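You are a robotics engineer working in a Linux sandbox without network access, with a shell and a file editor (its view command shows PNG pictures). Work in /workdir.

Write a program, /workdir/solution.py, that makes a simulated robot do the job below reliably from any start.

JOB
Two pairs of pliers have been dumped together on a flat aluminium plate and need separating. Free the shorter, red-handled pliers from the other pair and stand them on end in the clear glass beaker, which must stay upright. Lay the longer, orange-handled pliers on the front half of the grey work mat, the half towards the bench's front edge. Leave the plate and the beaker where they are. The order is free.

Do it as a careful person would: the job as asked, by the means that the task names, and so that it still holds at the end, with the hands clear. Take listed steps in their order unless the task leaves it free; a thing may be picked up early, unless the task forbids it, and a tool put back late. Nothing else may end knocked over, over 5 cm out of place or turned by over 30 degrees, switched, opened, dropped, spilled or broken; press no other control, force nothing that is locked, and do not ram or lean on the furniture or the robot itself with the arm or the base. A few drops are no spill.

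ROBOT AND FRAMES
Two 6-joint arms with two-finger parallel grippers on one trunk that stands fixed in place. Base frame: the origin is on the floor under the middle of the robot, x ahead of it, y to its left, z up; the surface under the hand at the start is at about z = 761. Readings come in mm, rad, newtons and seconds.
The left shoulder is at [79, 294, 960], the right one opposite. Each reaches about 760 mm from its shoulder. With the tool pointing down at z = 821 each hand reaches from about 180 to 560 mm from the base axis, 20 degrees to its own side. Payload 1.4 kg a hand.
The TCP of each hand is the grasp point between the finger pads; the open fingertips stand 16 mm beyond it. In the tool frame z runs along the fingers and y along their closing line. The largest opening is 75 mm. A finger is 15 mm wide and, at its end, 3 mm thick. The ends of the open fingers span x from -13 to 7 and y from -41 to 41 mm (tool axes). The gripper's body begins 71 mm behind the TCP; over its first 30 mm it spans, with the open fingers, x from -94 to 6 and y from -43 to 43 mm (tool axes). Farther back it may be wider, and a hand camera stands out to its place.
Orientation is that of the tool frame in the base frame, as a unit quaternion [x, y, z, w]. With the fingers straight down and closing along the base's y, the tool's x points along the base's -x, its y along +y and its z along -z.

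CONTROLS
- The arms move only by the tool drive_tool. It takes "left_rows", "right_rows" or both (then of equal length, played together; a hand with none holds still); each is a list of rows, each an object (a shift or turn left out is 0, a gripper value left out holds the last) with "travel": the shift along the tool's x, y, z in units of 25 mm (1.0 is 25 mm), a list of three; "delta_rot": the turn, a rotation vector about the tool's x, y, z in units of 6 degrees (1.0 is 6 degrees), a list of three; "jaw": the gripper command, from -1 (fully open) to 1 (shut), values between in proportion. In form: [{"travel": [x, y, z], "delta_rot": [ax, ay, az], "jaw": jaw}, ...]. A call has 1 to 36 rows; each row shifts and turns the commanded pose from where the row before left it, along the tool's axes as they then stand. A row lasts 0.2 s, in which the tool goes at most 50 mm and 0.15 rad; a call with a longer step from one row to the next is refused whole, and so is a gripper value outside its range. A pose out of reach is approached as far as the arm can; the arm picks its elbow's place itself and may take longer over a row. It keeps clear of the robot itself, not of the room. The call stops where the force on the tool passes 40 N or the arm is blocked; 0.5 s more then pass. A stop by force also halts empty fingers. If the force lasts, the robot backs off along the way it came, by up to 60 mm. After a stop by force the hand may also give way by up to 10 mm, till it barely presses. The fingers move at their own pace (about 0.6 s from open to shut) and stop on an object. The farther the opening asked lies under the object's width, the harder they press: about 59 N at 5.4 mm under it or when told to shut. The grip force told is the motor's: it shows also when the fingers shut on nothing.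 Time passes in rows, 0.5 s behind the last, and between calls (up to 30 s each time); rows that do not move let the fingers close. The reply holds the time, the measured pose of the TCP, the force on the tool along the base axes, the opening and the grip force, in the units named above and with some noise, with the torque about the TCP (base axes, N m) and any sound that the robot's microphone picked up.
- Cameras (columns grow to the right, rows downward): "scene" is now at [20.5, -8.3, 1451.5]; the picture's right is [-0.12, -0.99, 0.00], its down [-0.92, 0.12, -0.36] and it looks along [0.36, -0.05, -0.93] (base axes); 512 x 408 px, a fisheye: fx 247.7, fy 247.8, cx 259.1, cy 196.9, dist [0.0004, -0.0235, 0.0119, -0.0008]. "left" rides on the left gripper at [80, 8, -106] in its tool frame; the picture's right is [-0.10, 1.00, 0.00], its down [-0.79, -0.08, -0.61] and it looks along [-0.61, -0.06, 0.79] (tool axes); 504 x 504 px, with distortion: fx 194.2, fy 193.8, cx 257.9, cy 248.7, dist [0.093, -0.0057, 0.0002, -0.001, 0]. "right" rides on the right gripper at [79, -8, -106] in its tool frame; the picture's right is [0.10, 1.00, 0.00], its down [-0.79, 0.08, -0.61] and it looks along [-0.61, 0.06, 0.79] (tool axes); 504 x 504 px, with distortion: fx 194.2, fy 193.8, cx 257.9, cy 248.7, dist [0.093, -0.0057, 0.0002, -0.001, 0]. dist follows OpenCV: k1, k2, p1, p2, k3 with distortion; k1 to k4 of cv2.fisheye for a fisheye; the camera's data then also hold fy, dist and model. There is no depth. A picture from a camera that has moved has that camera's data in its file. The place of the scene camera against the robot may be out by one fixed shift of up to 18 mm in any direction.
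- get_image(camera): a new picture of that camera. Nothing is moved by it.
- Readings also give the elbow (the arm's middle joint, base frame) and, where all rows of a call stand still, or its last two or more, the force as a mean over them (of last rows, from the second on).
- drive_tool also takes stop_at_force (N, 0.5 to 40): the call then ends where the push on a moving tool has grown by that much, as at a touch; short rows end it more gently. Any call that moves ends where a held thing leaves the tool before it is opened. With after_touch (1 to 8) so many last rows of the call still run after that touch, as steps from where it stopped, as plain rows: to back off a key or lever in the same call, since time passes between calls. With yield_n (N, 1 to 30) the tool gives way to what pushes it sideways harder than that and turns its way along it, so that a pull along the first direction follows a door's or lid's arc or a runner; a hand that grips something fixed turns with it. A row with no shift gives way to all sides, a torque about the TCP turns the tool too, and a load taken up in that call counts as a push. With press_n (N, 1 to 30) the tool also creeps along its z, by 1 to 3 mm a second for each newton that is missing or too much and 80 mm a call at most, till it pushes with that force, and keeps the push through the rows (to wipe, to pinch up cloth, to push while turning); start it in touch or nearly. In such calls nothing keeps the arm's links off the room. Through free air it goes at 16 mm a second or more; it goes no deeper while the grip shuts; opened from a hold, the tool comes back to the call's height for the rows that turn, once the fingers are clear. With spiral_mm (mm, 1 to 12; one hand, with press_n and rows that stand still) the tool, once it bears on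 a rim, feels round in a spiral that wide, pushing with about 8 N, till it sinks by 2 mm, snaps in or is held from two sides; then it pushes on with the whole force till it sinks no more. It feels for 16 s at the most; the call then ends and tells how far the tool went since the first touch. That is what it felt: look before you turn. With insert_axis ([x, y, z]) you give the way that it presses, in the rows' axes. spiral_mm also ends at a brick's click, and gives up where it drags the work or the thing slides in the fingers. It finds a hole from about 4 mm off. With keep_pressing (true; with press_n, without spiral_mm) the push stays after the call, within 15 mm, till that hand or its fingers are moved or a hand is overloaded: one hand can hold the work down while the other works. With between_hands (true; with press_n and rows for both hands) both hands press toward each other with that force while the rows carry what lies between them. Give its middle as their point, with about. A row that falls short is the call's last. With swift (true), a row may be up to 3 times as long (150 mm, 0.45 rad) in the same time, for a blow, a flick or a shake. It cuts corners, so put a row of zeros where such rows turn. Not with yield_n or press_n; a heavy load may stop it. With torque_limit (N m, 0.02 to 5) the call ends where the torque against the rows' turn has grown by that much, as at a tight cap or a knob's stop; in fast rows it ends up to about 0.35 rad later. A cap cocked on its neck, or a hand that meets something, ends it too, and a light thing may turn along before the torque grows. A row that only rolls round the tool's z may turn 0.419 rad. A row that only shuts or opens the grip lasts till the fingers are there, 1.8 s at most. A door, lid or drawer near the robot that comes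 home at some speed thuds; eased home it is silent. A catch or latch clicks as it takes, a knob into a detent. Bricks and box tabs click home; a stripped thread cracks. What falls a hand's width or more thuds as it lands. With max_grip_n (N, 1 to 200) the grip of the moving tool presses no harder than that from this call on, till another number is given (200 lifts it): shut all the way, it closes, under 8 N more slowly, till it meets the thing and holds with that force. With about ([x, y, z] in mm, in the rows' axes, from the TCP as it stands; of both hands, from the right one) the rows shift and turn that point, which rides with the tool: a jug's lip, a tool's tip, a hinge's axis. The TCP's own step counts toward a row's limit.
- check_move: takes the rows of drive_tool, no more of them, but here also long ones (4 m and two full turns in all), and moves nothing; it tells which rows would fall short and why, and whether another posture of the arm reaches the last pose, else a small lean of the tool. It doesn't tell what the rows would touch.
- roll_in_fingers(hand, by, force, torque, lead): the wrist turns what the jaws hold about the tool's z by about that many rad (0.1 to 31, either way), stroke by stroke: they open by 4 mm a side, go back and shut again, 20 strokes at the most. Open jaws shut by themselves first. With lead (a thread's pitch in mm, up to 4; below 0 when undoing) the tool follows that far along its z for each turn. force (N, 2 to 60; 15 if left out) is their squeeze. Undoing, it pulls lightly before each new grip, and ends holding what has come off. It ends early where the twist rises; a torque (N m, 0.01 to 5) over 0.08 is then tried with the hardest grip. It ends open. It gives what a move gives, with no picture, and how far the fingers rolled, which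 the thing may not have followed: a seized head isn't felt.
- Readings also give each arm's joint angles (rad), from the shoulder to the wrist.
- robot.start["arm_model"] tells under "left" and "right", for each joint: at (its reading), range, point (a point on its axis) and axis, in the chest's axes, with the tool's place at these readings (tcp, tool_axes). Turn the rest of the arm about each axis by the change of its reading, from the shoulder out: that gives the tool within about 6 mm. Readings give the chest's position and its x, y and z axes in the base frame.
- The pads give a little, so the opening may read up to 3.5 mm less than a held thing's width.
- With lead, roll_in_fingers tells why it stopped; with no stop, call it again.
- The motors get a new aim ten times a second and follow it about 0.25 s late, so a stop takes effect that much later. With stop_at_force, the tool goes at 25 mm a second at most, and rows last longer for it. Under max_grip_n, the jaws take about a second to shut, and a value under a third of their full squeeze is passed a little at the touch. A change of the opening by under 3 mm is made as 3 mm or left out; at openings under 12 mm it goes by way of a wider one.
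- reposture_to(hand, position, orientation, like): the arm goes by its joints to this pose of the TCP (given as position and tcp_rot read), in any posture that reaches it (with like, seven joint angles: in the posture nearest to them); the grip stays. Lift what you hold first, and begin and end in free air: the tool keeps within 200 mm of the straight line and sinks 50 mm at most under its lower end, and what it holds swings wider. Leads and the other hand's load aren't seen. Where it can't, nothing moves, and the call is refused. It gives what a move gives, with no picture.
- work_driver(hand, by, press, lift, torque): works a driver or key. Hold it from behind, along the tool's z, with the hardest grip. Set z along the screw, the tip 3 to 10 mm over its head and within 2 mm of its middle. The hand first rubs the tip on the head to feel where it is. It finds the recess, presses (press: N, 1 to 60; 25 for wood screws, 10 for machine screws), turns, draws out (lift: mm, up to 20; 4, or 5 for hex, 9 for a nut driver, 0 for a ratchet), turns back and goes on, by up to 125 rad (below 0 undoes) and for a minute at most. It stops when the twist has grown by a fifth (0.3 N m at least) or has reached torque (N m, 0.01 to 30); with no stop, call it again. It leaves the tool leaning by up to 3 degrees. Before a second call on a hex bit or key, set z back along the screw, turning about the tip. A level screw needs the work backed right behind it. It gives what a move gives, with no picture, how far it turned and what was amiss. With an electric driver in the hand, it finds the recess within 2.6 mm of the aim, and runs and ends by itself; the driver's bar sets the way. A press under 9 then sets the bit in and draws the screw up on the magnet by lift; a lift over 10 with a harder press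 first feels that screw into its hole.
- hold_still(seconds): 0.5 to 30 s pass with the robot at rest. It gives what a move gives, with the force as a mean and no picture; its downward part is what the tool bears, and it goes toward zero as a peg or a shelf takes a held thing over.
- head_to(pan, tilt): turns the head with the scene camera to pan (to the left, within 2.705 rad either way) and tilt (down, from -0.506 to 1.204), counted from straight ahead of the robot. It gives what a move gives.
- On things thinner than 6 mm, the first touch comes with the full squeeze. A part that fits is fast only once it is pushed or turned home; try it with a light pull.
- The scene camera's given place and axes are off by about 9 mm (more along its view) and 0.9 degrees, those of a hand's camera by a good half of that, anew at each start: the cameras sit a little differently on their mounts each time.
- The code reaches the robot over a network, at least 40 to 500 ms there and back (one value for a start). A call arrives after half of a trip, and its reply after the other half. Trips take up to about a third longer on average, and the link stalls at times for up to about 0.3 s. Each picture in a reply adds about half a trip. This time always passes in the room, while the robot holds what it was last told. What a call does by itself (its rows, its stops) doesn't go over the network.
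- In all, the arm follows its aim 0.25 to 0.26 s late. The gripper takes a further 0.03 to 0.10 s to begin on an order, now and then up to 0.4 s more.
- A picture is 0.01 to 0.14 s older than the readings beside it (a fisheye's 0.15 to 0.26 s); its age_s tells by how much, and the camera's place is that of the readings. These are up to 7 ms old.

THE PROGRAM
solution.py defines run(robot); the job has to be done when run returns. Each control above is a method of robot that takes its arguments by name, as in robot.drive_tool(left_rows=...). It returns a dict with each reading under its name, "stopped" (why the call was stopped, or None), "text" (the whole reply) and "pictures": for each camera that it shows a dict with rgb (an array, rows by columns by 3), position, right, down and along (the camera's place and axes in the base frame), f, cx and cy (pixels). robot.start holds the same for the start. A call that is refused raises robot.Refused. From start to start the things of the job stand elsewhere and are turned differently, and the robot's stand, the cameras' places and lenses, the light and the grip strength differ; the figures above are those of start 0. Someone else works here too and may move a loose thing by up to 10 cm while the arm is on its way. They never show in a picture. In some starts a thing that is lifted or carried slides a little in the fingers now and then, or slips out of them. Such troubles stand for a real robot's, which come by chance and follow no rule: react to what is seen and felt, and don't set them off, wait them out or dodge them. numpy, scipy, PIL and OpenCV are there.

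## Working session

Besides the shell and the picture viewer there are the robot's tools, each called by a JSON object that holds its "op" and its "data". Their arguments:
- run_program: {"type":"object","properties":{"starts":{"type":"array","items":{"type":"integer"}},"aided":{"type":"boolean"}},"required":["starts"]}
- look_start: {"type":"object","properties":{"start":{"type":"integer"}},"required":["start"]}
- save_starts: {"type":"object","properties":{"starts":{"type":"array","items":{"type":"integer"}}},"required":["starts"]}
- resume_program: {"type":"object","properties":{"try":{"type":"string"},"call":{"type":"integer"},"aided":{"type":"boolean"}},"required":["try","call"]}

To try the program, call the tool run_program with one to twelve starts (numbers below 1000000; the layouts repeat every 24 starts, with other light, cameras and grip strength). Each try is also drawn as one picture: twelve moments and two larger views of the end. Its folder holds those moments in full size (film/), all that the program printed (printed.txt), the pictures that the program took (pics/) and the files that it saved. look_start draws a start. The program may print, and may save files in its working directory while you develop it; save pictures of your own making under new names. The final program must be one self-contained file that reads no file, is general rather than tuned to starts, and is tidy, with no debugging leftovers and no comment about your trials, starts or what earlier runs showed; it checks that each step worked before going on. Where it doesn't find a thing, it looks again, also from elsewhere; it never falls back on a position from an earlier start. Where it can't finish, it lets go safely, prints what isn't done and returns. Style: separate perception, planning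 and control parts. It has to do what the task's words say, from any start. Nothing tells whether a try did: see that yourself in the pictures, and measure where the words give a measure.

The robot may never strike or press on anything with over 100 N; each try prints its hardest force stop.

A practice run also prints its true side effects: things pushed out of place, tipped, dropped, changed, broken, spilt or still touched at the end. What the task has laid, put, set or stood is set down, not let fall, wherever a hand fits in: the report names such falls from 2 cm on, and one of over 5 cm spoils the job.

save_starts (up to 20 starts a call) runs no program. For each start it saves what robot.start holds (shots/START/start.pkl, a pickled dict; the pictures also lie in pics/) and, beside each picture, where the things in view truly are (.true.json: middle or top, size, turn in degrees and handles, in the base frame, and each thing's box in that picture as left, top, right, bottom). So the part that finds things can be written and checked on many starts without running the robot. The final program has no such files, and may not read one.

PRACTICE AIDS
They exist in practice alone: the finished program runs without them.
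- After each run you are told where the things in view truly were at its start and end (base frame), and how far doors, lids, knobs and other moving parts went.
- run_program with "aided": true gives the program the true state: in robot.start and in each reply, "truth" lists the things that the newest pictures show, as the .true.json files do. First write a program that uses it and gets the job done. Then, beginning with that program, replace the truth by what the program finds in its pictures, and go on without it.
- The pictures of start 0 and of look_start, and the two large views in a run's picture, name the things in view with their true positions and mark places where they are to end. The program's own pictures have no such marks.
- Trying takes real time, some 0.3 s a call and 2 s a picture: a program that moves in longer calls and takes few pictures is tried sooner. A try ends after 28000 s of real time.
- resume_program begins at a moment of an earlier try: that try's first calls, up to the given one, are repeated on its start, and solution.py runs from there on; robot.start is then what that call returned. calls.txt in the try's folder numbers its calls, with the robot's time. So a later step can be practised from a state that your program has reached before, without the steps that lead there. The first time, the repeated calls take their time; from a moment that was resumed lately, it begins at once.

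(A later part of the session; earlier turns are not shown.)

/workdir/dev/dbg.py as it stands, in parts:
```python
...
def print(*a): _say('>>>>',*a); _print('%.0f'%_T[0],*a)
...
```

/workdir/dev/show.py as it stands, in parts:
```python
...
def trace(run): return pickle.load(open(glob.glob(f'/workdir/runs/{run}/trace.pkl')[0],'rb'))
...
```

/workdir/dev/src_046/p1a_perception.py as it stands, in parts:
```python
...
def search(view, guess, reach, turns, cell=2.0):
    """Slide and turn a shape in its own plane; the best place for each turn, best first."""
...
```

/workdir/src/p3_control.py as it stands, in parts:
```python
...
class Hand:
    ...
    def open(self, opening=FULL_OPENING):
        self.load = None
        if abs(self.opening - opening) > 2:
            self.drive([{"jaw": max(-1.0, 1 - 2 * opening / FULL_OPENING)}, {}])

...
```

```bash
cd /workdir && cat src/p1c_hand.py && cat src/p1b_survey.py
```

```text
# -- The hands' pictures ------------------------------------------------------

def find_fingers(view, tool, opening):
    """Where the hand's camera sees its own fingers; `tool` is where they should be."""
    guess = Placed(Outline.fingertips(opening), tool)
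    starts = [tool @ frame((0.8 * up, side, 0.6 * up)) for up in (-10, 0, 10) for side in (-5, 0, 5)]
    stray = leeway(8, 8, 0.01, 0.01)
    match = best_of([fit(view, guess, stray, (6, 4, 2, 2), start) for start in starts])
    return match if match.sound(0, 34) else None


def hide_gripper(view, tool, opening):
    finger = np.array([(7, 0, 16), (-8, 0, 16), (7, 3, 16), (7, 0, -58), (2, 27, -58),
                       (-94, 0, -65), (-94, 20, -65)]) + (0, opening / 2, 0)
    body = [(x, y, z) for x in (6, -94) for y in (-55, 55) for z in (-66, -100)]
    for part in (finger, finger * (1, -1, 1), body):
        view.hide(carry(tool, part), 3)


def hide_pliers(view, pair):
    for part in pair.shape.parts:
        view.hide(pair.points(part), 2)


def find_held(view, tool, load):
    """Where a pair sits in the fingers: as before, unless it has clearly slid or sagged.

    A load is a pair of pliers whose pose is given in the tool's axes.
    """
    before = fit(view, load.at(tool @ load.pose),
                 np.array([0.5, 2, 0.5, DEG, DEG, 5 * DEG, 0.3 * DEG]), (5, 3, 2, 2))
    stray = np.array([15, 2, 4, 4 * DEG, 15 * DEG, 6 * DEG, 0.3 * DEG])
    matches = []
    for sag in np.array([0, -12, 12, -25, 25]) * DEG:
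        guess = load.at(tool @ frame(turn=(0, sag, 0)) @ load.pose)
        matches.append(locate(view, guess, (40, 4), [0], stray, (8, 5, 3, 2, 2), tries=1))
        if matches[-1].sound(0.8, 25):
            break
    slid = best_of(matches)
    share, hits = before.hits / max(before.visible, 1), before.hits + 0.15 * before.visible
    if slid.sound(max(0.5, share), max(22, hits)):
        return slid
    return before if before.sound(0.5, 22) else None


def shows_behind(view, tool, load):
    """Whether a second pair, mostly hidden by the first, also sits in the fingers."""
    match = locate(view, load.at(tool @ load.pose), 8, (-4, 0, 4), leeway(4, 2, 3, 3), (6, 4, 2, 2))
    return match.sound(0.62, 10)


def find_near(view, pair, reach, tilt):
    """A lying pair, up to `reach` and about `tilt` degrees from where it is expected."""
    stray = leeway(8, 1.5 + tilt / 2, tilt, 5, 1.5)
    stray[4] = min(tilt, 4) * DEG  # a pair rolls far more readily than it pitches
    match = best_of([locate(view, pair.at(pair.pose @ frame(turn=(roll * DEG, 0, 0))), reach,
                            range(-12, 13, 4), stray, (8, 5, 3, 2, 2))
                     for roll in ((0, -14, 14) if tilt > 5 else (0,))])
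    return match if match.sound(0.65, 30) else None


def find_propped(view, pair, reach, flat):
    """A pair with one end up on some thing, if that fits clearly better than the flat match."""
    matches = []
    for end, pitch in itertools.product((pair.shape.end, pair.shape.tip), (7, 14, 21)):
        lean = frame((end, 0, 0), (0, np.sign(end) * pitch * DEG, 0)) @ frame((-end, 0, 0))
        matches.append(locate(view, pair.at(pair.pose @ lean), reach, range(-12, 13, 4),
                              leeway(8, 3, 4, 5, 1.5), (8, 5, 3, 2, 2)))
    match = best_of(matches)
    return match if match.sound(0.8, flat.hits + 0.1 * flat.visible if flat else 30) else None


def find_plate(view, plate, wide):
    """Where the plate appears to be; without `wide` only edges close to the expected ones count."""
    reach, turns = (50, range(-8, 9, 4)) if wide else (0, [0])
    match = locate(view, Placed(PLATE, plate), reach, turns, leeway(20, 15, 4, 4), (14, 8, 4, 2, 2))
    return match if match.sound(0.7, 40) else None


def find_ground(view, scene, spot, wide):
    """The same for a spot on the bench, judged by the edges of mat and plate."""
    parts = [(shape, inverse(spot) @ pose) for shape, pose in ((MAT, scene.mat), (PLATE, scene.plate))
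             if pose is not None]
    guess = Placed(Outline.joined(parts), spot)
    match = best_of([fit(view, guess, leeway(6, 6, 3, 3), (first, 10, 5, 3, 2))
                     for first in ((10, 18, 28) if wide else (10,))])
    return match if match.sound(0.5, 22) else None


def find_rim(view, rim, reach):
    """The beaker's rim, up to `reach` from where it is expected, sideways or in height.

    The darkest ring counts, since the beaker's wall and its shadow also show as faint lines.
    """
    def darkness(ring):
        return view.sample(view.line * view.open, view.project(ring.points(RIM.points))).sum()

    guess, stray, matches = Placed(RIM, rim), leeway(reach / 2, reach / 3, 2.5, 0.01), []
    for rise in np.linspace(-reach, reach, 1 + 2 * int(reach / 9)) * 0.8:
        start = search(view, guess.at(shifted(rim, rise * UP)), reach, [0], 1.5)[0]
        matches.append(fit(view, guess, stray, (7, 4, 3, 2, 2), start.pose))
    match = max(matches, key=darkness)
    return match if match.sound(0.65, 25) or match.sound(0.85, 18) else None


# -- The scene camera's picture -----------------------------------------------

@dataclass
class Scene:
    """What the scene camera shows; the plate and the beaker's rim are None if it does not."""

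    mat: np.ndarray
    plate: np.ndarray
    rim: np.ndarray
    lying: dict
    red_stands: bool
    clutter: np.ndarray


def head_down(azimuth):
    """The red pliers on end, with their tip at the origin and their underside toward azimuth."""
    return (level_frame(0, 0, 0, azimuth) @ frame(turn=(0, np.pi / 2, 0))
            @ frame((-RED.tip, 0, 0), (np.pi, 0, 0)))


def beaker_points(rim, loaded):
    """Points on the beaker's wall and, if it is loaded, round the pliers that stick out."""
    heights = np.arange(BENCH_Z - RIM_Z, 95 if loaded else 1, 8.5)
    return carry(rim, np.vstack([RIM.points[::3] * (1 + max(z, 0) / 80) + z * UP for z in heights]))


def ground_under(pair, plate):
    """The height of the plate or the bench under each point of a pair's footprint."""
    if plate is None:
        return np.full(len(pair.footprint), BENCH_Z)
    on_plate = np.abs(carry(inverse(plate), pair.footprint)[:, :2]) < np.array(PLATE_SIZE) / 2
    return np.where(on_plate.all(1), PLATE_Z, BENCH_Z)


def over(under, upper):
    """Which points of one pair's footprint lie over another pair."""
    return cKDTree(under.footprint[:, :2]).query(upper.footprint[:, :2])[0] < 16


def find_lying(view, pliers, plate, other=None):
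    """Look all over the bench for a pair that lies flat, maybe on top of the other one."""
    stray = leeway(5, 2, 3, 5, 2)
    matches = []
    for splay in np.array([0, 4, 8, 13]) * DEG:
        guess = Placed(pliers, level_frame(420, 30, PLATE_Z + 8), splay)
        matches.append(locate(view, guess, (280, 500), range(0, 360, 6), stray, (3, 2, 1.5), 3, 5))
        if matches[-1].sound(0.8, 50):
            break
    match = best_of(matches)
    if not match.sound(0.6, 50):
        return None
    support = ground_under(match, plate)
    if other is not None:
        support[over(other, match)] = other.pose[2, 3] + 4
    z = support.mean() + 8
    sight = match.pose[:3, 3] - view.eye
    pose = flattened(shifted(match.pose, sight * (z - match.pose[2, 3]) / sight[2]), z)
    return fit(view, match.at(pose), stray, (2, 1.5))


def wholeness(view, rim):
    """How clearly a ring shows in its weakest third; cable loops and busy things score low."""
    on, inside, outside = (view.sample(view.line, view.project(carry(rim, RIM.points * scale)))
                           for scale in (1, 0.75, 1.25))
    beside = (inside + outside) / 2
    shown = np.clip((on - beside) / 0.3, 0, 1)
    return ndimage.uniform_filter1d(shown, len(shown) // 3, mode="wrap").min() - 2 * np.median(beside)


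def find_beaker(view, last_rim):
    """The beaker's rim: a whole ring anywhere, or else a partly hidden one in its last place.

    A ring far from the last place has to show more clearly.
    """
    def ring_near(pose, reach):
        return locate(view, Placed(RIM, pose), reach, [0], leeway(5, 2, 0.3, 0.01), (2, 1.5))

    rims = [ring_near(level_frame(x, y, RIM_Z), 60).pose
            for x in range(200, 561, 120) for y in range(-480, 481, 120)]
    rim = max(rims, key=lambda pose: wholeness(view, pose))
    far_off = last_rim is not None and gap(rim, last_rim)[0] > 120
    if wholeness(view, rim) > (0.45 if far_off else 0.25):
        return flattened(rim, RIM_Z)
    return last_rim if last_rim is not None and ring_near(last_rim, 12).sound(0.4, 0) else None


def standing_hits(view, rim):
    """How well the picture bears out that the red pliers stand head down inside a rim."""
    x, y = np.mgrid[-140:141:2, -140:141:2]
    red = view.sample(view.red, view.project(carry(rim, np.stack([x, y, 12 + 0 * x], -1)))) > 0.2
    if red.sum() < 50 or np.hypot(np.median(x[red]), np.median(y[red])) > RIM_RADIUS + 9:
        return 0
    foot = shifted(rim, -BEAKER_DEPTH * UP)
    stray = np.array([3, 6, 6, 0.3, 0.15, 0.15, 0.06])
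    hits = 0
    for lean in [np.zeros(3), *(16 * DEG * RIM.normals[::12])]:
        for spin in np.arange(0, 180, 30) * DEG:
            pose = foot @ frame(-45 * np.cross(lean, UP), lean) @ head_down(spin)
            hits = max(hits, fit(view, Placed(RED, pose, 7 * DEG), stray, (4, 2, 1.5)).hits)
    return hits


def pale_streaks(view, region):
    """Thin, pale things that stand out of the grain on an even surface."""
    ground = ndimage.median_filter(view.light, 9)
    rise = ndimage.gaussian_filter(view.light - ground, 0.7)
    even = ndimage.minimum_filter(view.light, 9) > ground - 0.2
    inner = ndimage.binary_erosion(region, iterations=6)
    return inner & even & (rise > max(0.03, 6.5 * np.median(np.abs(rise[inner]))))


def bare_pixels(view, mat):
    """Where the scene camera sees nothing but bench or mat, lit or in shadow."""
    (a, b), light = view.chroma, view.light
    on_mat = view.silhouette(carry(mat, MAT.points), 2)
    usual_a, usual_b, usual_light = (np.median(image[on_mat]) for image in (a, b, light))
    mat_like = on_mat & (np.abs(a - usual_a) < 0.25) & (np.abs(b - usual_b) < 0.25)
    wood_like = (a > 0.02) & (a < 0.28) & (b > 0.2) & (b < 0.7)
    speckled = np.abs(light - ndimage.median_filter(light, 7)) > 0.11
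    pale = on_mat & (light - ndimage.median_filter(light, 21) > 0.16) & (light > usual_light + 0.15)
    taken = ~(mat_like | wood_like) | speckled | pale | (light < usual_light - 1.1)
    taken |= ndimage.binary_dilation(pale_streaks(view, on_mat))
    return cv2.morphologyEx(taken.astype(np.uint8), cv2.MORPH_CLOSE, np.ones((5, 5))) == 0


def clutter_points(view, bare):
    """Points that things standing on the bench may take up, judged by their silhouettes."""
    x, y = np.meshgrid(np.arange(130, 860, 6.0), np.arange(-560, 640, 6.0), indexing="ij")

    def seen(image, z):
        return view.sample(image, view.project(np.stack([x, y, z + 0 * x], -1)))

    lit = bare & (view.light > np.median(view.light[bare]) - 0.5)
    front_edge = x[np.argmax(seen(1.0 * lit, BENCH_Z).mean(1) > 0.6), 0]
    standing = x > front_edge + 20
    points = [np.column_stack([x[~standing], y[~standing], BENCH_Z + 0 * x[~standing]])]
    for level in range(30):
        z = BENCH_Z + 2 + 10 * level
        if level % 4 == 3:
            standing = ndimage.binary_dilation(standing)  # things may widen toward the top
        standing &= seen(1.0 * bare, z) < 0.6
        points.append(np.column_stack([x[standing], y[standing], z + 0 * x[standing]]))
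    return np.vstack(points)


def read_scene(view, last_mat=None, last_rim=None):
    """Find the things of the job; the mat levels the picture and anchors the world."""
    match = locate(view, Placed(MAT, level_frame(650, 150, MAT_Z)), (200, 350), range(-20, 21, 2),
                   leeway(20, 20, 1.5, 3), (4, 3, 2, 2), 3)
    if not match.sound(0.5, 70):
        return None
    mat = flattened(match.pose, MAT_Z)
    if last_mat is not None and gap(mat, last_mat)[0] < 20:
        mat = last_mat
    view.pose = mat @ inverse(match.pose) @ view.pose
    bare = bare_pixels(view, mat)

    match = locate(view, Placed(PLATE, level_frame(380, 50, PLATE_Z)), (200, 300), range(-90, 90, 4),
                   leeway(10, 1, 0.3, 5), (3, 2, 2), 3)
    plate = flattened(match.pose, PLATE_Z) if match.sound(0.6, 60) else None
    if plate is not None:
        bare |= view.silhouette(carry(plate, PLATE.points), 3)

    orange = find_lying(view, ORANGE, plate)
    red = find_lying(view, RED, plate, orange)
    rim = find_beaker(view, last_rim)
    red_stands = rim is not None and standing_hits(view, rim) > (32 if red is None else red.hits)
    if rim is not None:
        bare |= view.silhouette(beaker_points(rim, red_stands), 2)
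    lying = {pair.shape: pair for pair in (orange, None if red_stands else red) if pair}
    for pair in lying.values():
        bare |= view.silhouette(pair.footprint, 4)
    return Scene(mat, plate, rim, lying, red_stands, clutter_points(view, bare))
```

```bash
cd /workdir && cat dev/key.sh && cat dev/dbg.py && ls runs | tail -30 && sed -n 1,70p runs/053_start95/trace.txt | cut -c1-220
```

```text
#!/bin/bash
for d in /workdir/runs/$1*; do echo "== $(basename $d)"; grep -E "PICK|STAND|LAY|touch|shut|>>>>|!!|FAILED|SCENE${2:+|$2}" $d/trace.txt | sed -E 's/ +/ /g; s/fingers [0-9].*//' | cut -c1-190; done


# ---- development trace (not part of the final file) ----
import pickle as _pk, traceback as _tb
np.set_printoptions(precision=1, suppress=True, linewidth=220)
_LOG=[]; _T=[0.0]; _LAST=[None]
def _ypr(T): return Rotation.from_matrix(T[:3,:3]).as_euler('ZYX',degrees=True)
_F=open('trace.txt','w'); _print=print
def _say(*a): _print('%5.1f'%_T[0],*a,file=_F,flush=True)
def print(*a): _say('>>>>',*a); _print('%.0f'%_T[0],*a)
def _pl(m): return m and dict(cue=m.shape.cue,pose=m.pose,splay=m.splay,hits=m.hits,visible=m.visible)
def _rec(kind,view,**k): _LOG.append(dict(kind=kind,pic=view._pic,n=view._n,pose=view.pose.copy(),**k))
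_vi=View.__init__; _N=[0]
def _vinit(s,p): _vi(s,p); s._pic=p; _N[0]+=1; s._n=_N[0]
View.__init__=_vinit
def _wrap(name,fn):
    o=globals()[name]
    def w(*a,**k):
        r=o(*a,**k); fn(r,*a,**k); return r
    globals()[name]=w
def _wrapm(cls,name,after=None,before=None):
    o=getattr(cls,name)
    def w(*a,**k):
        b=before(*a,**k) if before else None
        r=o(*a,**k)
        if after: after(r,b,*a,**k)
        return r
    setattr(cls,name,w)
_wrap('best_of',lambda r,*a:_LAST.__setitem__(0,r))
def _q(m): l=m or _LAST[0]; return ('' if m else 'FAILED ')+'%d/%d'%(l.hits,l.visible)
def _held(m,view,tool,load):
    l=m or _LAST[0]; d=inverse(load.pose)@inverse(tool)@l.pose; _rec('held',view,m=_pl(l),tool=tool,load=_pl(load))
    _say('  #%d held'%view._n,_q(m),'change',d[:3,3],_ypr(d),'grip at',(inverse(l.pose)@tool)[:3,3],'splay %.1f'%(l.splay/DEG))
_wrap('find_held',_held)
_wrap('shows_behind',lambda r,v,*a:_say('  #%d behind'%v._n,r,_q(_LAST[0])))
def _rim(m,view,rim,reach,*a):
    if not m: return _say('  #%d rim FAILED'%view._n)
    l=m; _rec('rim',view,m=_pl(l),rim=rim,reach=reach); _say('  #%d rim'%view._n,_q(m),l.pose[:3,3]-rim[:3,3],_ypr(inverse(rim)@l.pose))
_wrap('find_rim',_rim)
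_wrap('find_plate',lambda m,v,p,*a:(_rec('plate',v,m=_pl(m or _LAST[0]),plate=p),m or _say('  #%d plate'%v._n,_q(m))))
_wrap('find_ground',lambda m,v,sc,pv,*a:(_rec('ground',v,pts=carry((m or _LAST[0]).pose,(m or _LAST[0]).shape.points)),_say('  #%d ground'%v._n,_q(m))))
def _near(m,v,pair,reach,*a):
    l=m or _LAST[0]; _rec('near',v,m=_pl(l),pair=_pl(pair),reach=reach); _say('  #%d near'%v._n,_q(m),l.pose[:3,3],_ypr(l.pose),'splay %.1f'%(l.splay/DEG))
_wrap('find_near',_near)
_wrap('find_propped',lambda m,v,*a:_say('  #%d propped'%v._n,_q(m),_LAST[0].pose[:3,3],_ypr(_LAST[0].pose)))
_wrap('standing_hits',lambda m,v,rim:m>20 and _say('  standing',m))
def _scene(sc,view,*a,**k):
    _rec('scene',view,scene=sc and dict(mat=sc.mat,plate=sc.plate,rim=sc.rim,stands=sc.red_stands,lying=[_pl(v) for v in sc.lying.values()]))
    if sc is None: return _say('scene None')
    _say('#%d SCENE plate'%view._n,None if sc.plate is None else sc.plate[:2,3],'rim',None if sc.rim is None else sc.rim[:2,3],'stands',sc.red_stands,{k.cue:np.r_[v.pose[:3,3],_ypr(v.pose)[0],v.splay/DEG,v.hits].round().astype(int).tolist() for k,v in sc.lying.items()})
_wrap('read_scene',_scene)
_wrapm(Hand,'look',lambda v,b,h:_rec('look',v,tool=h.pose,reading=h.reading,aim=h.aim,opening=h.opening,side=h.side,shifts=list(h.finger_shifts),load=_pl(h.load)))
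_wrapm(Hand,'tie',lambda r,b,h,v,*a:r and (_rec('tie',v,offset=h.offset,twist=h.twist),_say('  #%d tie'%v._n,'d',h.pose[:3,3]-b[:3,3],'offset',h.offset,'twist',np.degrees(turn_between(np.eye(4),h.twist)))),lambda h,*a:h.pose)
_wrapm(Hand,'move',lambda r,b,h,g,*a,**k:_say('  move to',g[:3,3],'left',h.pose[:3,3]-g[:3,3],'%.1fdeg'%np.degrees(gap(h.pose,g)[1]),'lag',h.reading[:3,3]-h.aim[:3,3]))
_wrapm(Hand,'sweep',lambda r,b,h,*a,**k:_say('  sweep',h.side,h.opening,h.reading[:3,3],'lag',h.reading[:3,3]-h.aim[:3,3],'%.1fdeg'%np.degrees(gap(h.aim,h.reading)[1])))
_wrapm(Hand,'touch_down',lambda r,b,h,*a:_say('  touch',r,'F',h.support,*(('lowest z',h.lowest.round(1),'ypr',_ypr(h.pose@h.load.pose)) if h.load else ('tips z',carry(h.pose,FINGER_END)[:,2].min().round(1))),'lag',h.reading[:3,3]-h.aim[:3,3]))
_wrapm(Hand,'shut',lambda r,b,h,*a:_say('  shut' if h.load is None else '  squeeze',h.opening,'fingers',len(h.finger_shifts),h.finger_shifts and np.median(h.finger_shifts,0)))
_wrapm(Planner,'best_grip',lambda r,b,p,hs,pl,*a:_say('PICK',pl.shape.cue,[getattr(x,'__name__',x) for x in a],r and ('%.2f'%r.rating,r.hand.side,round(carry(r.pose,FINGER_END)[:,0].mean()),int(np.sign(r.pose[0,0])),round(np.degrees(np.arcsin(r.pose[2,0]))),float(round(r.pose[1,3],1)),round(r.opening))))
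_wrapm(Job,'stand',before=lambda j,h,*a:(lambda r:_say('STAND %.2f'%r[0],round(yaw_of(r[1])/DEG),'dip %.0f'%(upright_dip(h.load)/DEG)))(j.planner.stand(h,h.load)))
def _lay(j,h,spots,*a):
    r,s=j.planner.lay(h,h.load,spots); _say('LAY %.2f'%r,s is not None and (carry(s,(41,0,0)),_ypr(s).round()))
_wrapm(Job,'lay',before=_lay)
class _Spy:
    def __init__(s,r): s._r=r
    def __getattr__(s,n):
        a=getattr(s._r,n)
        if n in('start','Refused'): return a
        def f(**k):
            r=a(**k); _T[0]=r.get('time',_T[0]); t=r.get('text','')
            if r.get('stopped') or 'short' in t or 'sound' in t.lower() or 'heard' in t.lower(): _say('  !!',n,r.get('stopped'),'|',[l[:200] for l in t.split('\n') if 'short' in l or 'sound' in l.lower() or 'heard' in l.lower()][:3])
            if 'truth' in r and n=='get_image': _LOG.append(dict(kind='truth',n=_N[0]+1,truth=r['truth']))
            return r
        return f
_run=run
if 'FEW' in globals(): Job.ATTEMPTS=FEW
def run(robot):
    if 'left' not in robot.start.get('pictures',{}):
        robot.start.update({k:v for k,v in robot.hold_still(seconds=.5).items() if k!='pictures'})
        robot.start['pictures']={s:robot.get_image(camera=s)['pictures'][s] for s in('left','right')}
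    try: _run(_Spy(robot))
    except Exception: print(_tb.format_exc())
    finally: _print('T %.0f'%_T[0]); _pk.dump(dict(start=robot.start,log=_LOG),open('trace.pkl','wb'))
045_start104
045_start105
045_start94
045_start95
045_start96
045_start97
045_start98
045_start99
046_start106
046_start107
046_start108
046_start109
046_start110
046_start111
046_start112
046_start113
046_start114
046_start115
046_start116
046_start117
047_start109
047_start113
048_start109
049_start109
050_start109
051_start113
052_start113
053_start102
053_start109
053_start95
  2.9   sweep left 74.9 [ 256.3  412.2 1032.6] lag [ 0.1  1.4 -2.2] 0.6deg
  6.5   sweep right 74.9 [ 255.5 -409.5 1034.6] lag [-0.7  1.3 -0.2] 0.2deg
  8.1 #3 SCENE plate [406.7  47.2] rim [ 383.4 -146.9] stands False {'orange': [410, 87, 776, -90, 0, 82], 'red': [419, 88, 786, -91, 1, 94]}
  8.1 PICK red ['handles', 'finish'] ('0.64', 'left', 12, 1, 25, -4.5, 75)
 17.1   sweep left 74.9 [416.5  82.9 902.1] lag [2.  2.1 4.4] 1.0deg
 17.1   #4 tie d [-11.8  19.5   7.1] offset [-11.8  19.5   7.1] twist [0.9 1.5 0.3]
 17.1   #4 near 94/94 [415.4  87.3 788.4] [-91.4  -1.8   4.6] splay 0.1
 17.1   #4 near 39/38 [406.7  87.2 776.3] [-89.8  -1.3  -0.6] splay -0.0
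 17.1 PICK red ['handles', 'finish'] ('0.81', 'left', 12, 1, 25, -5.5, 75)
 22.8   move to [408.7  80.4 842.2] left [-1.2  0.5 -0.8] 0.3deg lag [-3.8  0.5 -7. ]
 22.8   #5 tie d [-1.  -1.1 -0.3] offset [-12.8  18.4   6.8] twist [0.8 1.3 0.5]
 22.8   #5 near 94/94 [415.2  87.1 790. ] [-91.3  -2.7   6.4] splay -0.0
 27.9   move to [408.3  80.3 820.8] left [-1.  -0.4 -0.1] 0.3deg lag [-0.6 -0.7  0.4]
 27.9   #6 tie d [-0.7 -0.5  0.6] offset [-13.5  17.8   7.4] twist [0.7 1.2 0.6]
 27.9   #6 near 94/94 [415.1  87.1 791. ] [-91.5  -3.6   7.2] splay -0.1
 32.1   move to [407.9  80.5 806.7] left [ 0.3 -1.3  0.4] 0.4deg lag [-0.9 -1.   2.7]
 32.1   #7 tie d [1.1 1.6 0.1] offset [-12.4  19.5   7.5] twist [0.9 1.5 0.4]
 32.1   #7 near 93/94 [415.1  87.5 790.2] [-91.5  -3.4   7.7] splay -0.0
 37.0   move to [407.9  80.8 801.9] left [-0.4  1.5 -3.1] 0.3deg lag [-1.5  2.  -5.2]
 39.3   shut 55.8 fingers 4 [0.9 7.9 0.3]
 43.2   #8 held 54/65 change [-0.  -1.1  0.1] [0.4 0.3 0.2] grip at [5.8 1.1 9. ] splay 0.4
 43.2   #8 behind False 2/10
 43.2   #8 ground 117/135
 43.2   #8 tie d [ 0.2 -0.7 -1.4] offset [-12.2  18.8   6.1] twist [0.5 1.  0. ]
 43.2 STAND 1.04 -98 dip 25
 53.9   sweep left 56.2 [ 403.4  -82.6 1015.4] lag [ -0.9   8.5 -18.2] 4.4deg
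 55.1   move to [ 390.1  -87.2 1014.7] left [0.8 0.8 5. ] 0.7deg lag [ -0.1   9.3 -13.2]
 55.1   #9 held FAILED 0/80 change [38. -4.  0.] [0. 0. 0.] grip at [-32.2   5.1   9. ] splay 0.4
 55.1 >>>> Setback: the pliers are not to be seen in the fingers.
 57.0   move to [ 391.2  -63.8 1021.5] left [-2.  -3.4 -5.9] 1.3deg lag [ -3.9   4.4 -17.9]
 58.3   squeeze 55.8 fingers 4 [0.9 7.9 0.3]
 65.8   sweep left 56.2 [ 260.5  413.1 1029.4] lag [ 4.3  2.3 -5.4] 0.6deg
 67.0 #10 SCENE plate [406.5  47.3] rim [ 380.2 -146.6] stands False {'orange': [265, -120, 771, 51, 4, 57], 'red': [283, -91, 782, 51, 4, 94]}
 67.0 LAY 1.02 (array([396.5, 311.5, 769. ]), array([60.,  0.,  0.]))
 83.5   sweep left 56.2 [340.5 257.3 844.4] lag [-4.2 -4.8 -6.5] 2.7deg
 83.5   #11 held FAILED 0/80 change [38. -4.  0.] [0. 0. 0.] grip at [-32.2   5.1   9. ] splay 0.4
 83.5   #11 ground 57/56
 83.5   #11 tie d [-9.1 -2.5  0.8] offset [-20.8  17.    8. ] twist [-0.8  0.6 -1.3]
 85.4   move to [333.  281.6 833. ] left [0.9 1.7 1.7] 0.7deg lag [-5.4 -4.8 -5.5]
 85.4   #12 held FAILED 0/79 change [40. -4. -0.] [-0.  0.  0.] grip at [-34.2   5.1   9. ] splay 0.4
 85.4   #12 ground 43/42
 85.4   #12 tie d [-1.  -2.   1.4] offset [-21.8  15.    9.4] twist [-0.5  1.3 -1.4]
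 91.4   move to [378.  281.6 798. ] left [1.4 1.5 1.1] 0.7deg lag [-3.  12.9  2.4]
 91.4   #13 held FAILED 0/79 change [40. -4.  0.] [ 0.  0. -0.] grip at [-34.2   5.1   9. ] splay 0.4
 91.4   #13 ground 40/40
 91.4   #13 tie d [ 2.   3.9 -0.4] offset [-19.8  18.8   9. ] twist [-0.5  2.6 -2.1]
 96.2   move to [378.  281.6 792. ] left [2.9 4.4 5.8] 2.2deg lag [10.2 18.4 18.8]
 97.9   touch True F 4.9 lowest z 786.4 ypr [60.7 -2.5 -0.4] lag [10.2 18.2 17. ]
 97.9   #14 held FAILED 0/79 change [40. -4.  0.] [ 0.  0. -0.] grip at [-34.2   5.1   9. ] splay 0.4
 97.9   #14 ground 39/39
 97.9   #14 tie d [1.2 0.9 0.5] offset [-18.6  19.8   9.5] twist [-0.6  2.6 -2.1]
 97.9 >>>> Setback: the pliers are held up above the surface.
 97.9   move to [380.9 285.9 797.8] left [-1.  -0.9 -0.4] 0.4deg lag [ 8.  16.6 15.9]
 97.9   move to [379.3 285.1 798. ] left [ 0.5 -0.1 -0.6] 0.6deg lag [ 8.  16.6 15.9]
101.8   !! drive_tool stopped in row 3 (left hand): the held thing left the tool; the commanded pose is now the measured one | []
101.8 >>>> Setback: the red pliers have slipped out of the fingers.
103.7   move to [379.8 285.1 797.4] left [-2.3 -1.8  0.7] 0.6deg lag [-2.3 -1.8  0.7]
103.7   move to [379.8 285.1 797.4] left [-2.3 -1.8  0.7] 0.6deg lag [-2.3 -1.8  0.7]
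103.7   move to [379.8 285.1 797.4] left [-2.3 -1.8  0.7] 0.6deg lag [-2.3 -1.8  0.7]
103.7   move to [380.9 285.9 797.8] left [-3.4 -2.7  0.3] 0.3deg lag [-2.3 -1.8  0.7]
103.7   move to [379.3 285.1 798. ] left [-1.8 -1.9  0. ] 0.5deg lag [-2.3 -1.8  0.7]
105.5   move to [330.4 279.7 835.3] left [ 4.3  1.6 -1.9] 0.5deg lag [ 1.9 -0.3 -1.2]
106.8   move to [317.5 272.6 851.6] left [0.5 2.7 0.7] 0.7deg lag [ 2.5  2.4 -0.6]
116.0   sweep left 0.0 [ 255.6  410.2 1031.5] lag [-0.6 -0.6 -3.3] 1.0deg
117.2 #15 SCENE plate [406.5  47.2] rim [ 380.4 -146.8] stands False {'orange': [315, 260, 769, 54, 0, 94], 'red': [287, -93, 770, 51, 4, 94]}
117.2 PICK red ['handles', 'finish'] None
117.2 PICK red ['handles', 'put_aside'] ('0.47', 'left', 30, -1, 30, 0.0, 74)
117.2 PICK red ['joint', 'put_aside'] ('0.60', 'right', 82, -1, 1, -0.0, 57)
117.2 PICK red ['head', 'put_aside'] ('0.90', 'right', 96, -1, 1, -0.0, 57)
133.5   sweep left 74.5 [321.4 -81.7 879.7] lag [-0.   2.7  3.3] 0.8deg
```

```bash
cd /workdir && cat dev/t_lean.py && cat dev/show2.py && diff <(cat src/p*.py) solution.py | head -40
```

```text
import sys,pickle,glob,time
exec(''.join(open(f).read() for f in sorted(glob.glob('/workdir/src/p*.py'))))
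np.set_printoptions(precision=0,suppress=True,linewidth=200)
def views(run):
    log=pickle.load(open(run+'/trace.pkl','rb'))['log']; look={}
    for e in log:
        if e['kind']=='look': look[e['n']]=e
        if e['kind']=='near' and e['reach']>8:
            l=look[e['n']]; v=View(e['pic']); v.pose=l['pose']; hide_gripper(v,l['tool'],l['opening']); v.pose=e['pose']
            p=e['pair']; yield e['n'],v,Placed(RED if p['cue']=='red' else ORANGE,p['pose'],p['splay']),e['reach']
def desc(m): return 'None' if m is None else '%d/%d %s pitch %.0f roll %.0f splay %.1f'%(m.hits,m.visible,m.pose[:3,3],np.degrees(np.arcsin(m.pose[2,0])),np.degrees(np.arcsin(m.pose[2,1])),m.splay/DEG)
def leaning(view,pair,reach):
    ms=[]
    for end,pitch in itertools.product((pair.shape.end,pair.shape.tip),(7,14,21)):
        lean=frame((end,0,0),(0,np.sign(end)*pitch*DEG,0))@frame((-end,0,0))
        stray=leeway(8,3,4,5,1.5)
        ms.append(locate(view,pair.at(pair.pose@lean),reach,range(-12,13,4),stray,(8,5,3,2,2)))
    return ms
if __name__=='__main__':
  for run in sys.argv[1:]:
    for n,v,pair,reach in views('/workdir/runs/'+run):
        if abs(pair.pose[2,3]-769)>1.5 and abs(pair.pose[2,3]-776.5)>0.2: continue
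        ms=leaning(v,pair,40)
        print(run[-3:],n,pair.shape.cue[0],'flat',desc(find_near(v,pair,reach,1)),'| lean',[m.hits for m in ms],desc(best_of(ms)))
# show2.py cols zoom box run:n,n run:n,n ...
from show import *
a=sys.argv; box=tuple(map(int,a[3].split(','))) if a[3]!='-' else None; ims=[]
for x in a[4:]:
    r,ns=x.split(':'); L=trace(r.replace('_','_start'))['log']
    ims+=[overlay(L,int(n),float(a[2]),box) for n in ns.split(',')]
sheet(ims,int(a[1]))
1847a1848,1937
> _next=Job.next_pair
> Job.next_pair=lambda j,a:(lambda p:None if p is ORANGE and not j.holder else p)(_next(j,a))
> _tr=Job.tie_to_rim; _cnt=[0]
> def _fake(j,h,v,reach):
>     _cnt[0]+=1
>     if _cnt[0] in (2,3): h.firm_opening+=3
>     return _tr(j,h,v,reach)
> Job.tie_to_rim=_fake
> 
> 
> # ---- development trace (not part of the final file) ----
> import pickle as _pk, traceback as _tb
> np.set_printoptions(precision=1, suppress=True, linewidth=220)
> _LOG=[]; _T=[0.0]; _LAST=[None]
> def _ypr(T): return Rotation.from_matrix(T[:3,:3]).as_euler('ZYX',degrees=True)
> _F=open('trace.txt','w'); _print=print
> def _say(*a): _print('%5.1f'%_T[0],*a,file=_F,flush=True)
> def print(*a): _say('>>>>',*a); _print('%.0f'%_T[0],*a)
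> def _pl(m): return m and dict(cue=m.shape.cue,pose=m.pose,splay=m.splay,hits=m.hits,visible=m.visible)
> def _rec(kind,view,**k): _LOG.append(dict(kind=kind,pic=view._pic,n=view._n,pose=view.pose.copy(),**k))
> _vi=View.__init__; _N=[0]
> def _vinit(s,p): _vi(s,p); s._pic=p; _N[0]+=1; s._n=_N[0]
> View.__init__=_vinit
> def _wrap(name,fn):
>     o=globals()[name]
>     def w(*a,**k):
>         r=o(*a,**k); fn(r,*a,**k); return r
>     globals()[name]=w
> def _wrapm(cls,name,after=None,before=None):
>     o=getattr(cls,name)
>     def w(*a,**k):
>         b=before(*a,**k) if before else None
>         r=o(*a,**k)
>         if after: after(r,b,*a,**k)
>         return r
>     setattr(cls,name,w)
> _wrap('best_of',lambda r,*a:_LAST.__setitem__(0,r))
> def _q(m): l=m or _LAST[0]; return ('' if m else 'FAILED ')+'%d/%d'%(l.hits,l.visible)
> def _held(m,view,tool,load):
```

```bash
cd /workdir && cat > dev/t_shut.py <<'EOF'
import glob,re
rows=[]
for d in sorted(glob.glob('runs/0[3-5]*')):
    try: L=open(d+'/trace.txt').read().split('\n')
    except: continue
    for i,l in enumerate(L):
        if ' shut ' in l:
            pick=[x for x in L[:i] if 'PICK' in x][-1]
            if 'red' not in pick: continue
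            mv=[x for x in L[:i] if 'move to' in x][-1]
            z=float(re.search(r'move to \[(.*?)\]',mv).group(1).split()[2])
            left=re.search(r'left \[(.*?)\]',mv).group(1).split()
            near=[x for x in L[:i] if ' near ' in x][-1]
            nz=float(re.search(r'\[(.*?)\]',near).group(1).split()[2])
            if nz<781: continue
            op=float(l.split()[2]); nxt=L[i+1:i+4]
            g=re.search(r"\('.*\)",pick)
            rows.append((op,d[5:],g and g.group(0),left[2],nz,' | '.join(re.sub(r'\s+',' ',x[6:])[:34] for x in nxt[:2])))
rows.sort(reverse=True)
print(len(rows))
for r in rows[:32]: print(*r)
import numpy as np
print(np.histogram([r[0] for r in rows],bins=np.arange(48,58,1)))
EOF
python dev/t_shut.py; sed -n 1,120p src/p1a_perception.py
```

```text
# ============================================================================
# Perception
# ============================================================================

class View:
    """A picture with its camera's model and the colour cues drawn from it."""

    WOOD = (0.17, 0.45)  # log(red / green) and log(green / blue) of the bench

    def __init__(self, picture):
        self.rgb = np.asarray(picture["rgb"])
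        axes = np.column_stack([picture["right"], picture["down"], picture["along"]])
        self.pose = frame(picture["position"], Rotation.from_matrix(axes).as_matrix())
        self.focal = np.array([picture["f"], picture.get("fy", picture["f"])])
        self.middle = np.array([picture["cx"], picture["cy"]])
        self.dist = np.zeros(5)
        given = picture.get("dist", ())
        self.dist[:len(given)] = given
        self.fisheye = picture.get("model") == "fisheye"
        self.open = np.ones(self.rgb.shape[:2], np.float32)

    @property
    def eye(self):
        return self.pose[:3, 3]

    def project(self, points):
        """Pixels of world points; what the lens cannot see lands outside the picture."""
        x, y, z = np.moveaxis((points - self.eye) @ self.pose[:3, :3], -1, 0)
        k = self.dist
        radius = np.hypot(x, y) + 1e-9
        if self.fisheye:
            angle = np.minimum(np.arctan2(radius, z), 1.5)
            s = angle ** 2
            gain = angle * (1 + s * (k[0] + s * (k[1] + s * (k[2] + s * k[3])))) / radius
            u, v = x * gain, y * gain
        else:
            depth = np.maximum(z, radius / 2.2)
            a, b = x / depth, y / depth
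            s = a * a + b * b
            gain = 1 + s * (k[0] + s * (k[1] + s * k[4]))
            u = a * gain + 2 * k[2] * a * b + k[3] * (s + 2 * a * a)
            v = b * gain + k[2] * (s + 2 * b * b) + 2 * k[3] * a * b
        return np.stack([u, v], -1) * self.focal + self.middle

    def silhouette(self, points, margin):
        """The pixels covered by the hull of these world points."""
        mask = np.zeros(self.open.shape, np.uint8)
        hull = cv2.convexHull(np.round(self.project(points)).astype(np.int32))
        cv2.fillConvexPoly(mask, hull, 1)
        cv2.polylines(mask, [hull], True, 1, 2 * margin + 1)
        return mask > 0

    def hide(self, points, margin):
        self.open[self.silhouette(points, margin)] = 0

    @staticmethod
    def sample(image, pixels):
        return ndimage.map_coordinates(image, [pixels[..., 1], pixels[..., 0]], order=1)

    @cached_property
    def _logs(self):
        return np.log(cv2.GaussianBlur(self.rgb.astype(np.float32), (0, 0), 0.6) + 8)

    @cached_property
    def chroma(self):
        """Log colour ratios, freed of the camera's cast by way of the wooden bench."""
        a = self._logs[..., 0] - self._logs[..., 1]
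        b = self._logs[..., 1] - self._logs[..., 2]
        wood = (b > 0.22) & (b < 0.8) & (a > -0.15) & (a < 0.4) & (self.light > np.log(90))
        if wood.sum() < 2000:
            return a, b
        return a - np.median(a[wood]) + self.WOOD[0], b - np.median(b[wood]) + self.WOOD[1]

    @cached_property
    def light(self):
        return self._logs.mean(-1)

    # Each cue is near 1 on its thing and near 0 or below elsewhere.

    @cached_property
    def red(self):
        a, b = self.chroma
        return (a - b - 0.05) / 0.7

    @cached_property
    def orange(self):
        a, b = self.chroma
        return (np.minimum(a, b + 0.1) - 0.2) / 0.35

    @cached_property
    def grey(self):
        a, b = self.chroma
        return np.minimum((0.5 - b - 0.5 * a) / 0.4, 1.3) - 2 * np.maximum(a - 0.35, 0)

    @cached_property
    def dark(self):
        return 1 - np.exp(self.light) / 130

    @cached_property
    def line(self):
        """Thin lines that are darker than what lies on both sides of them."""
        size = 5 if self.fisheye else 9
        kernel = cv2.getStructuringElement(cv2.MORPH_ELLIPSE, (size, size))
        depth = cv2.morphologyEx(self.light, cv2.MORPH_BLACKHAT, kernel)
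        return np.tanh(depth / (0.15 if self.fisheye else 0.4))

    def edges(self, shape, pixels, across, radius):
        """How far along `across` the shape's edge lies from each pixel, and if there is one."""
        steps = np.arange(-radius - 2, radius + 2.01, 0.25)
        probes = pixels[:, None] + steps[:, None] * across[:, None]
        profile = self.sample(getattr(self, shape.cue), probes)
        if shape.cue == "line":
            strength = ndimage.gaussian_filter1d(profile, 4, axis=1)
        else:
            strength = -12 * ndimage.gaussian_filter1d(profile, 3, axis=1, order=1)
            strength *= np.roll(profile, 8, axis=1) > shape.inside
        blocked = ndimage.minimum_filter1d(self.sample(self.open, probes), 13, axis=1) < 0.99
        strength[blocked] = 0
        favour = (np.abs(steps) <= radius) * (1 - 0.4 * (steps / radius) ** 2)
        best = np.clip((np.minimum(strength, 2) * favour).argmax(1), 1, len(steps) - 2)Traceback (most recent call last):
  File "/workdir/dev/t_shut.py", line 16, in <module>
    op=float(l.split()[2]); nxt=L[i+1:i+4]
ValueError: could not convert string to float: 'Setback:'
```

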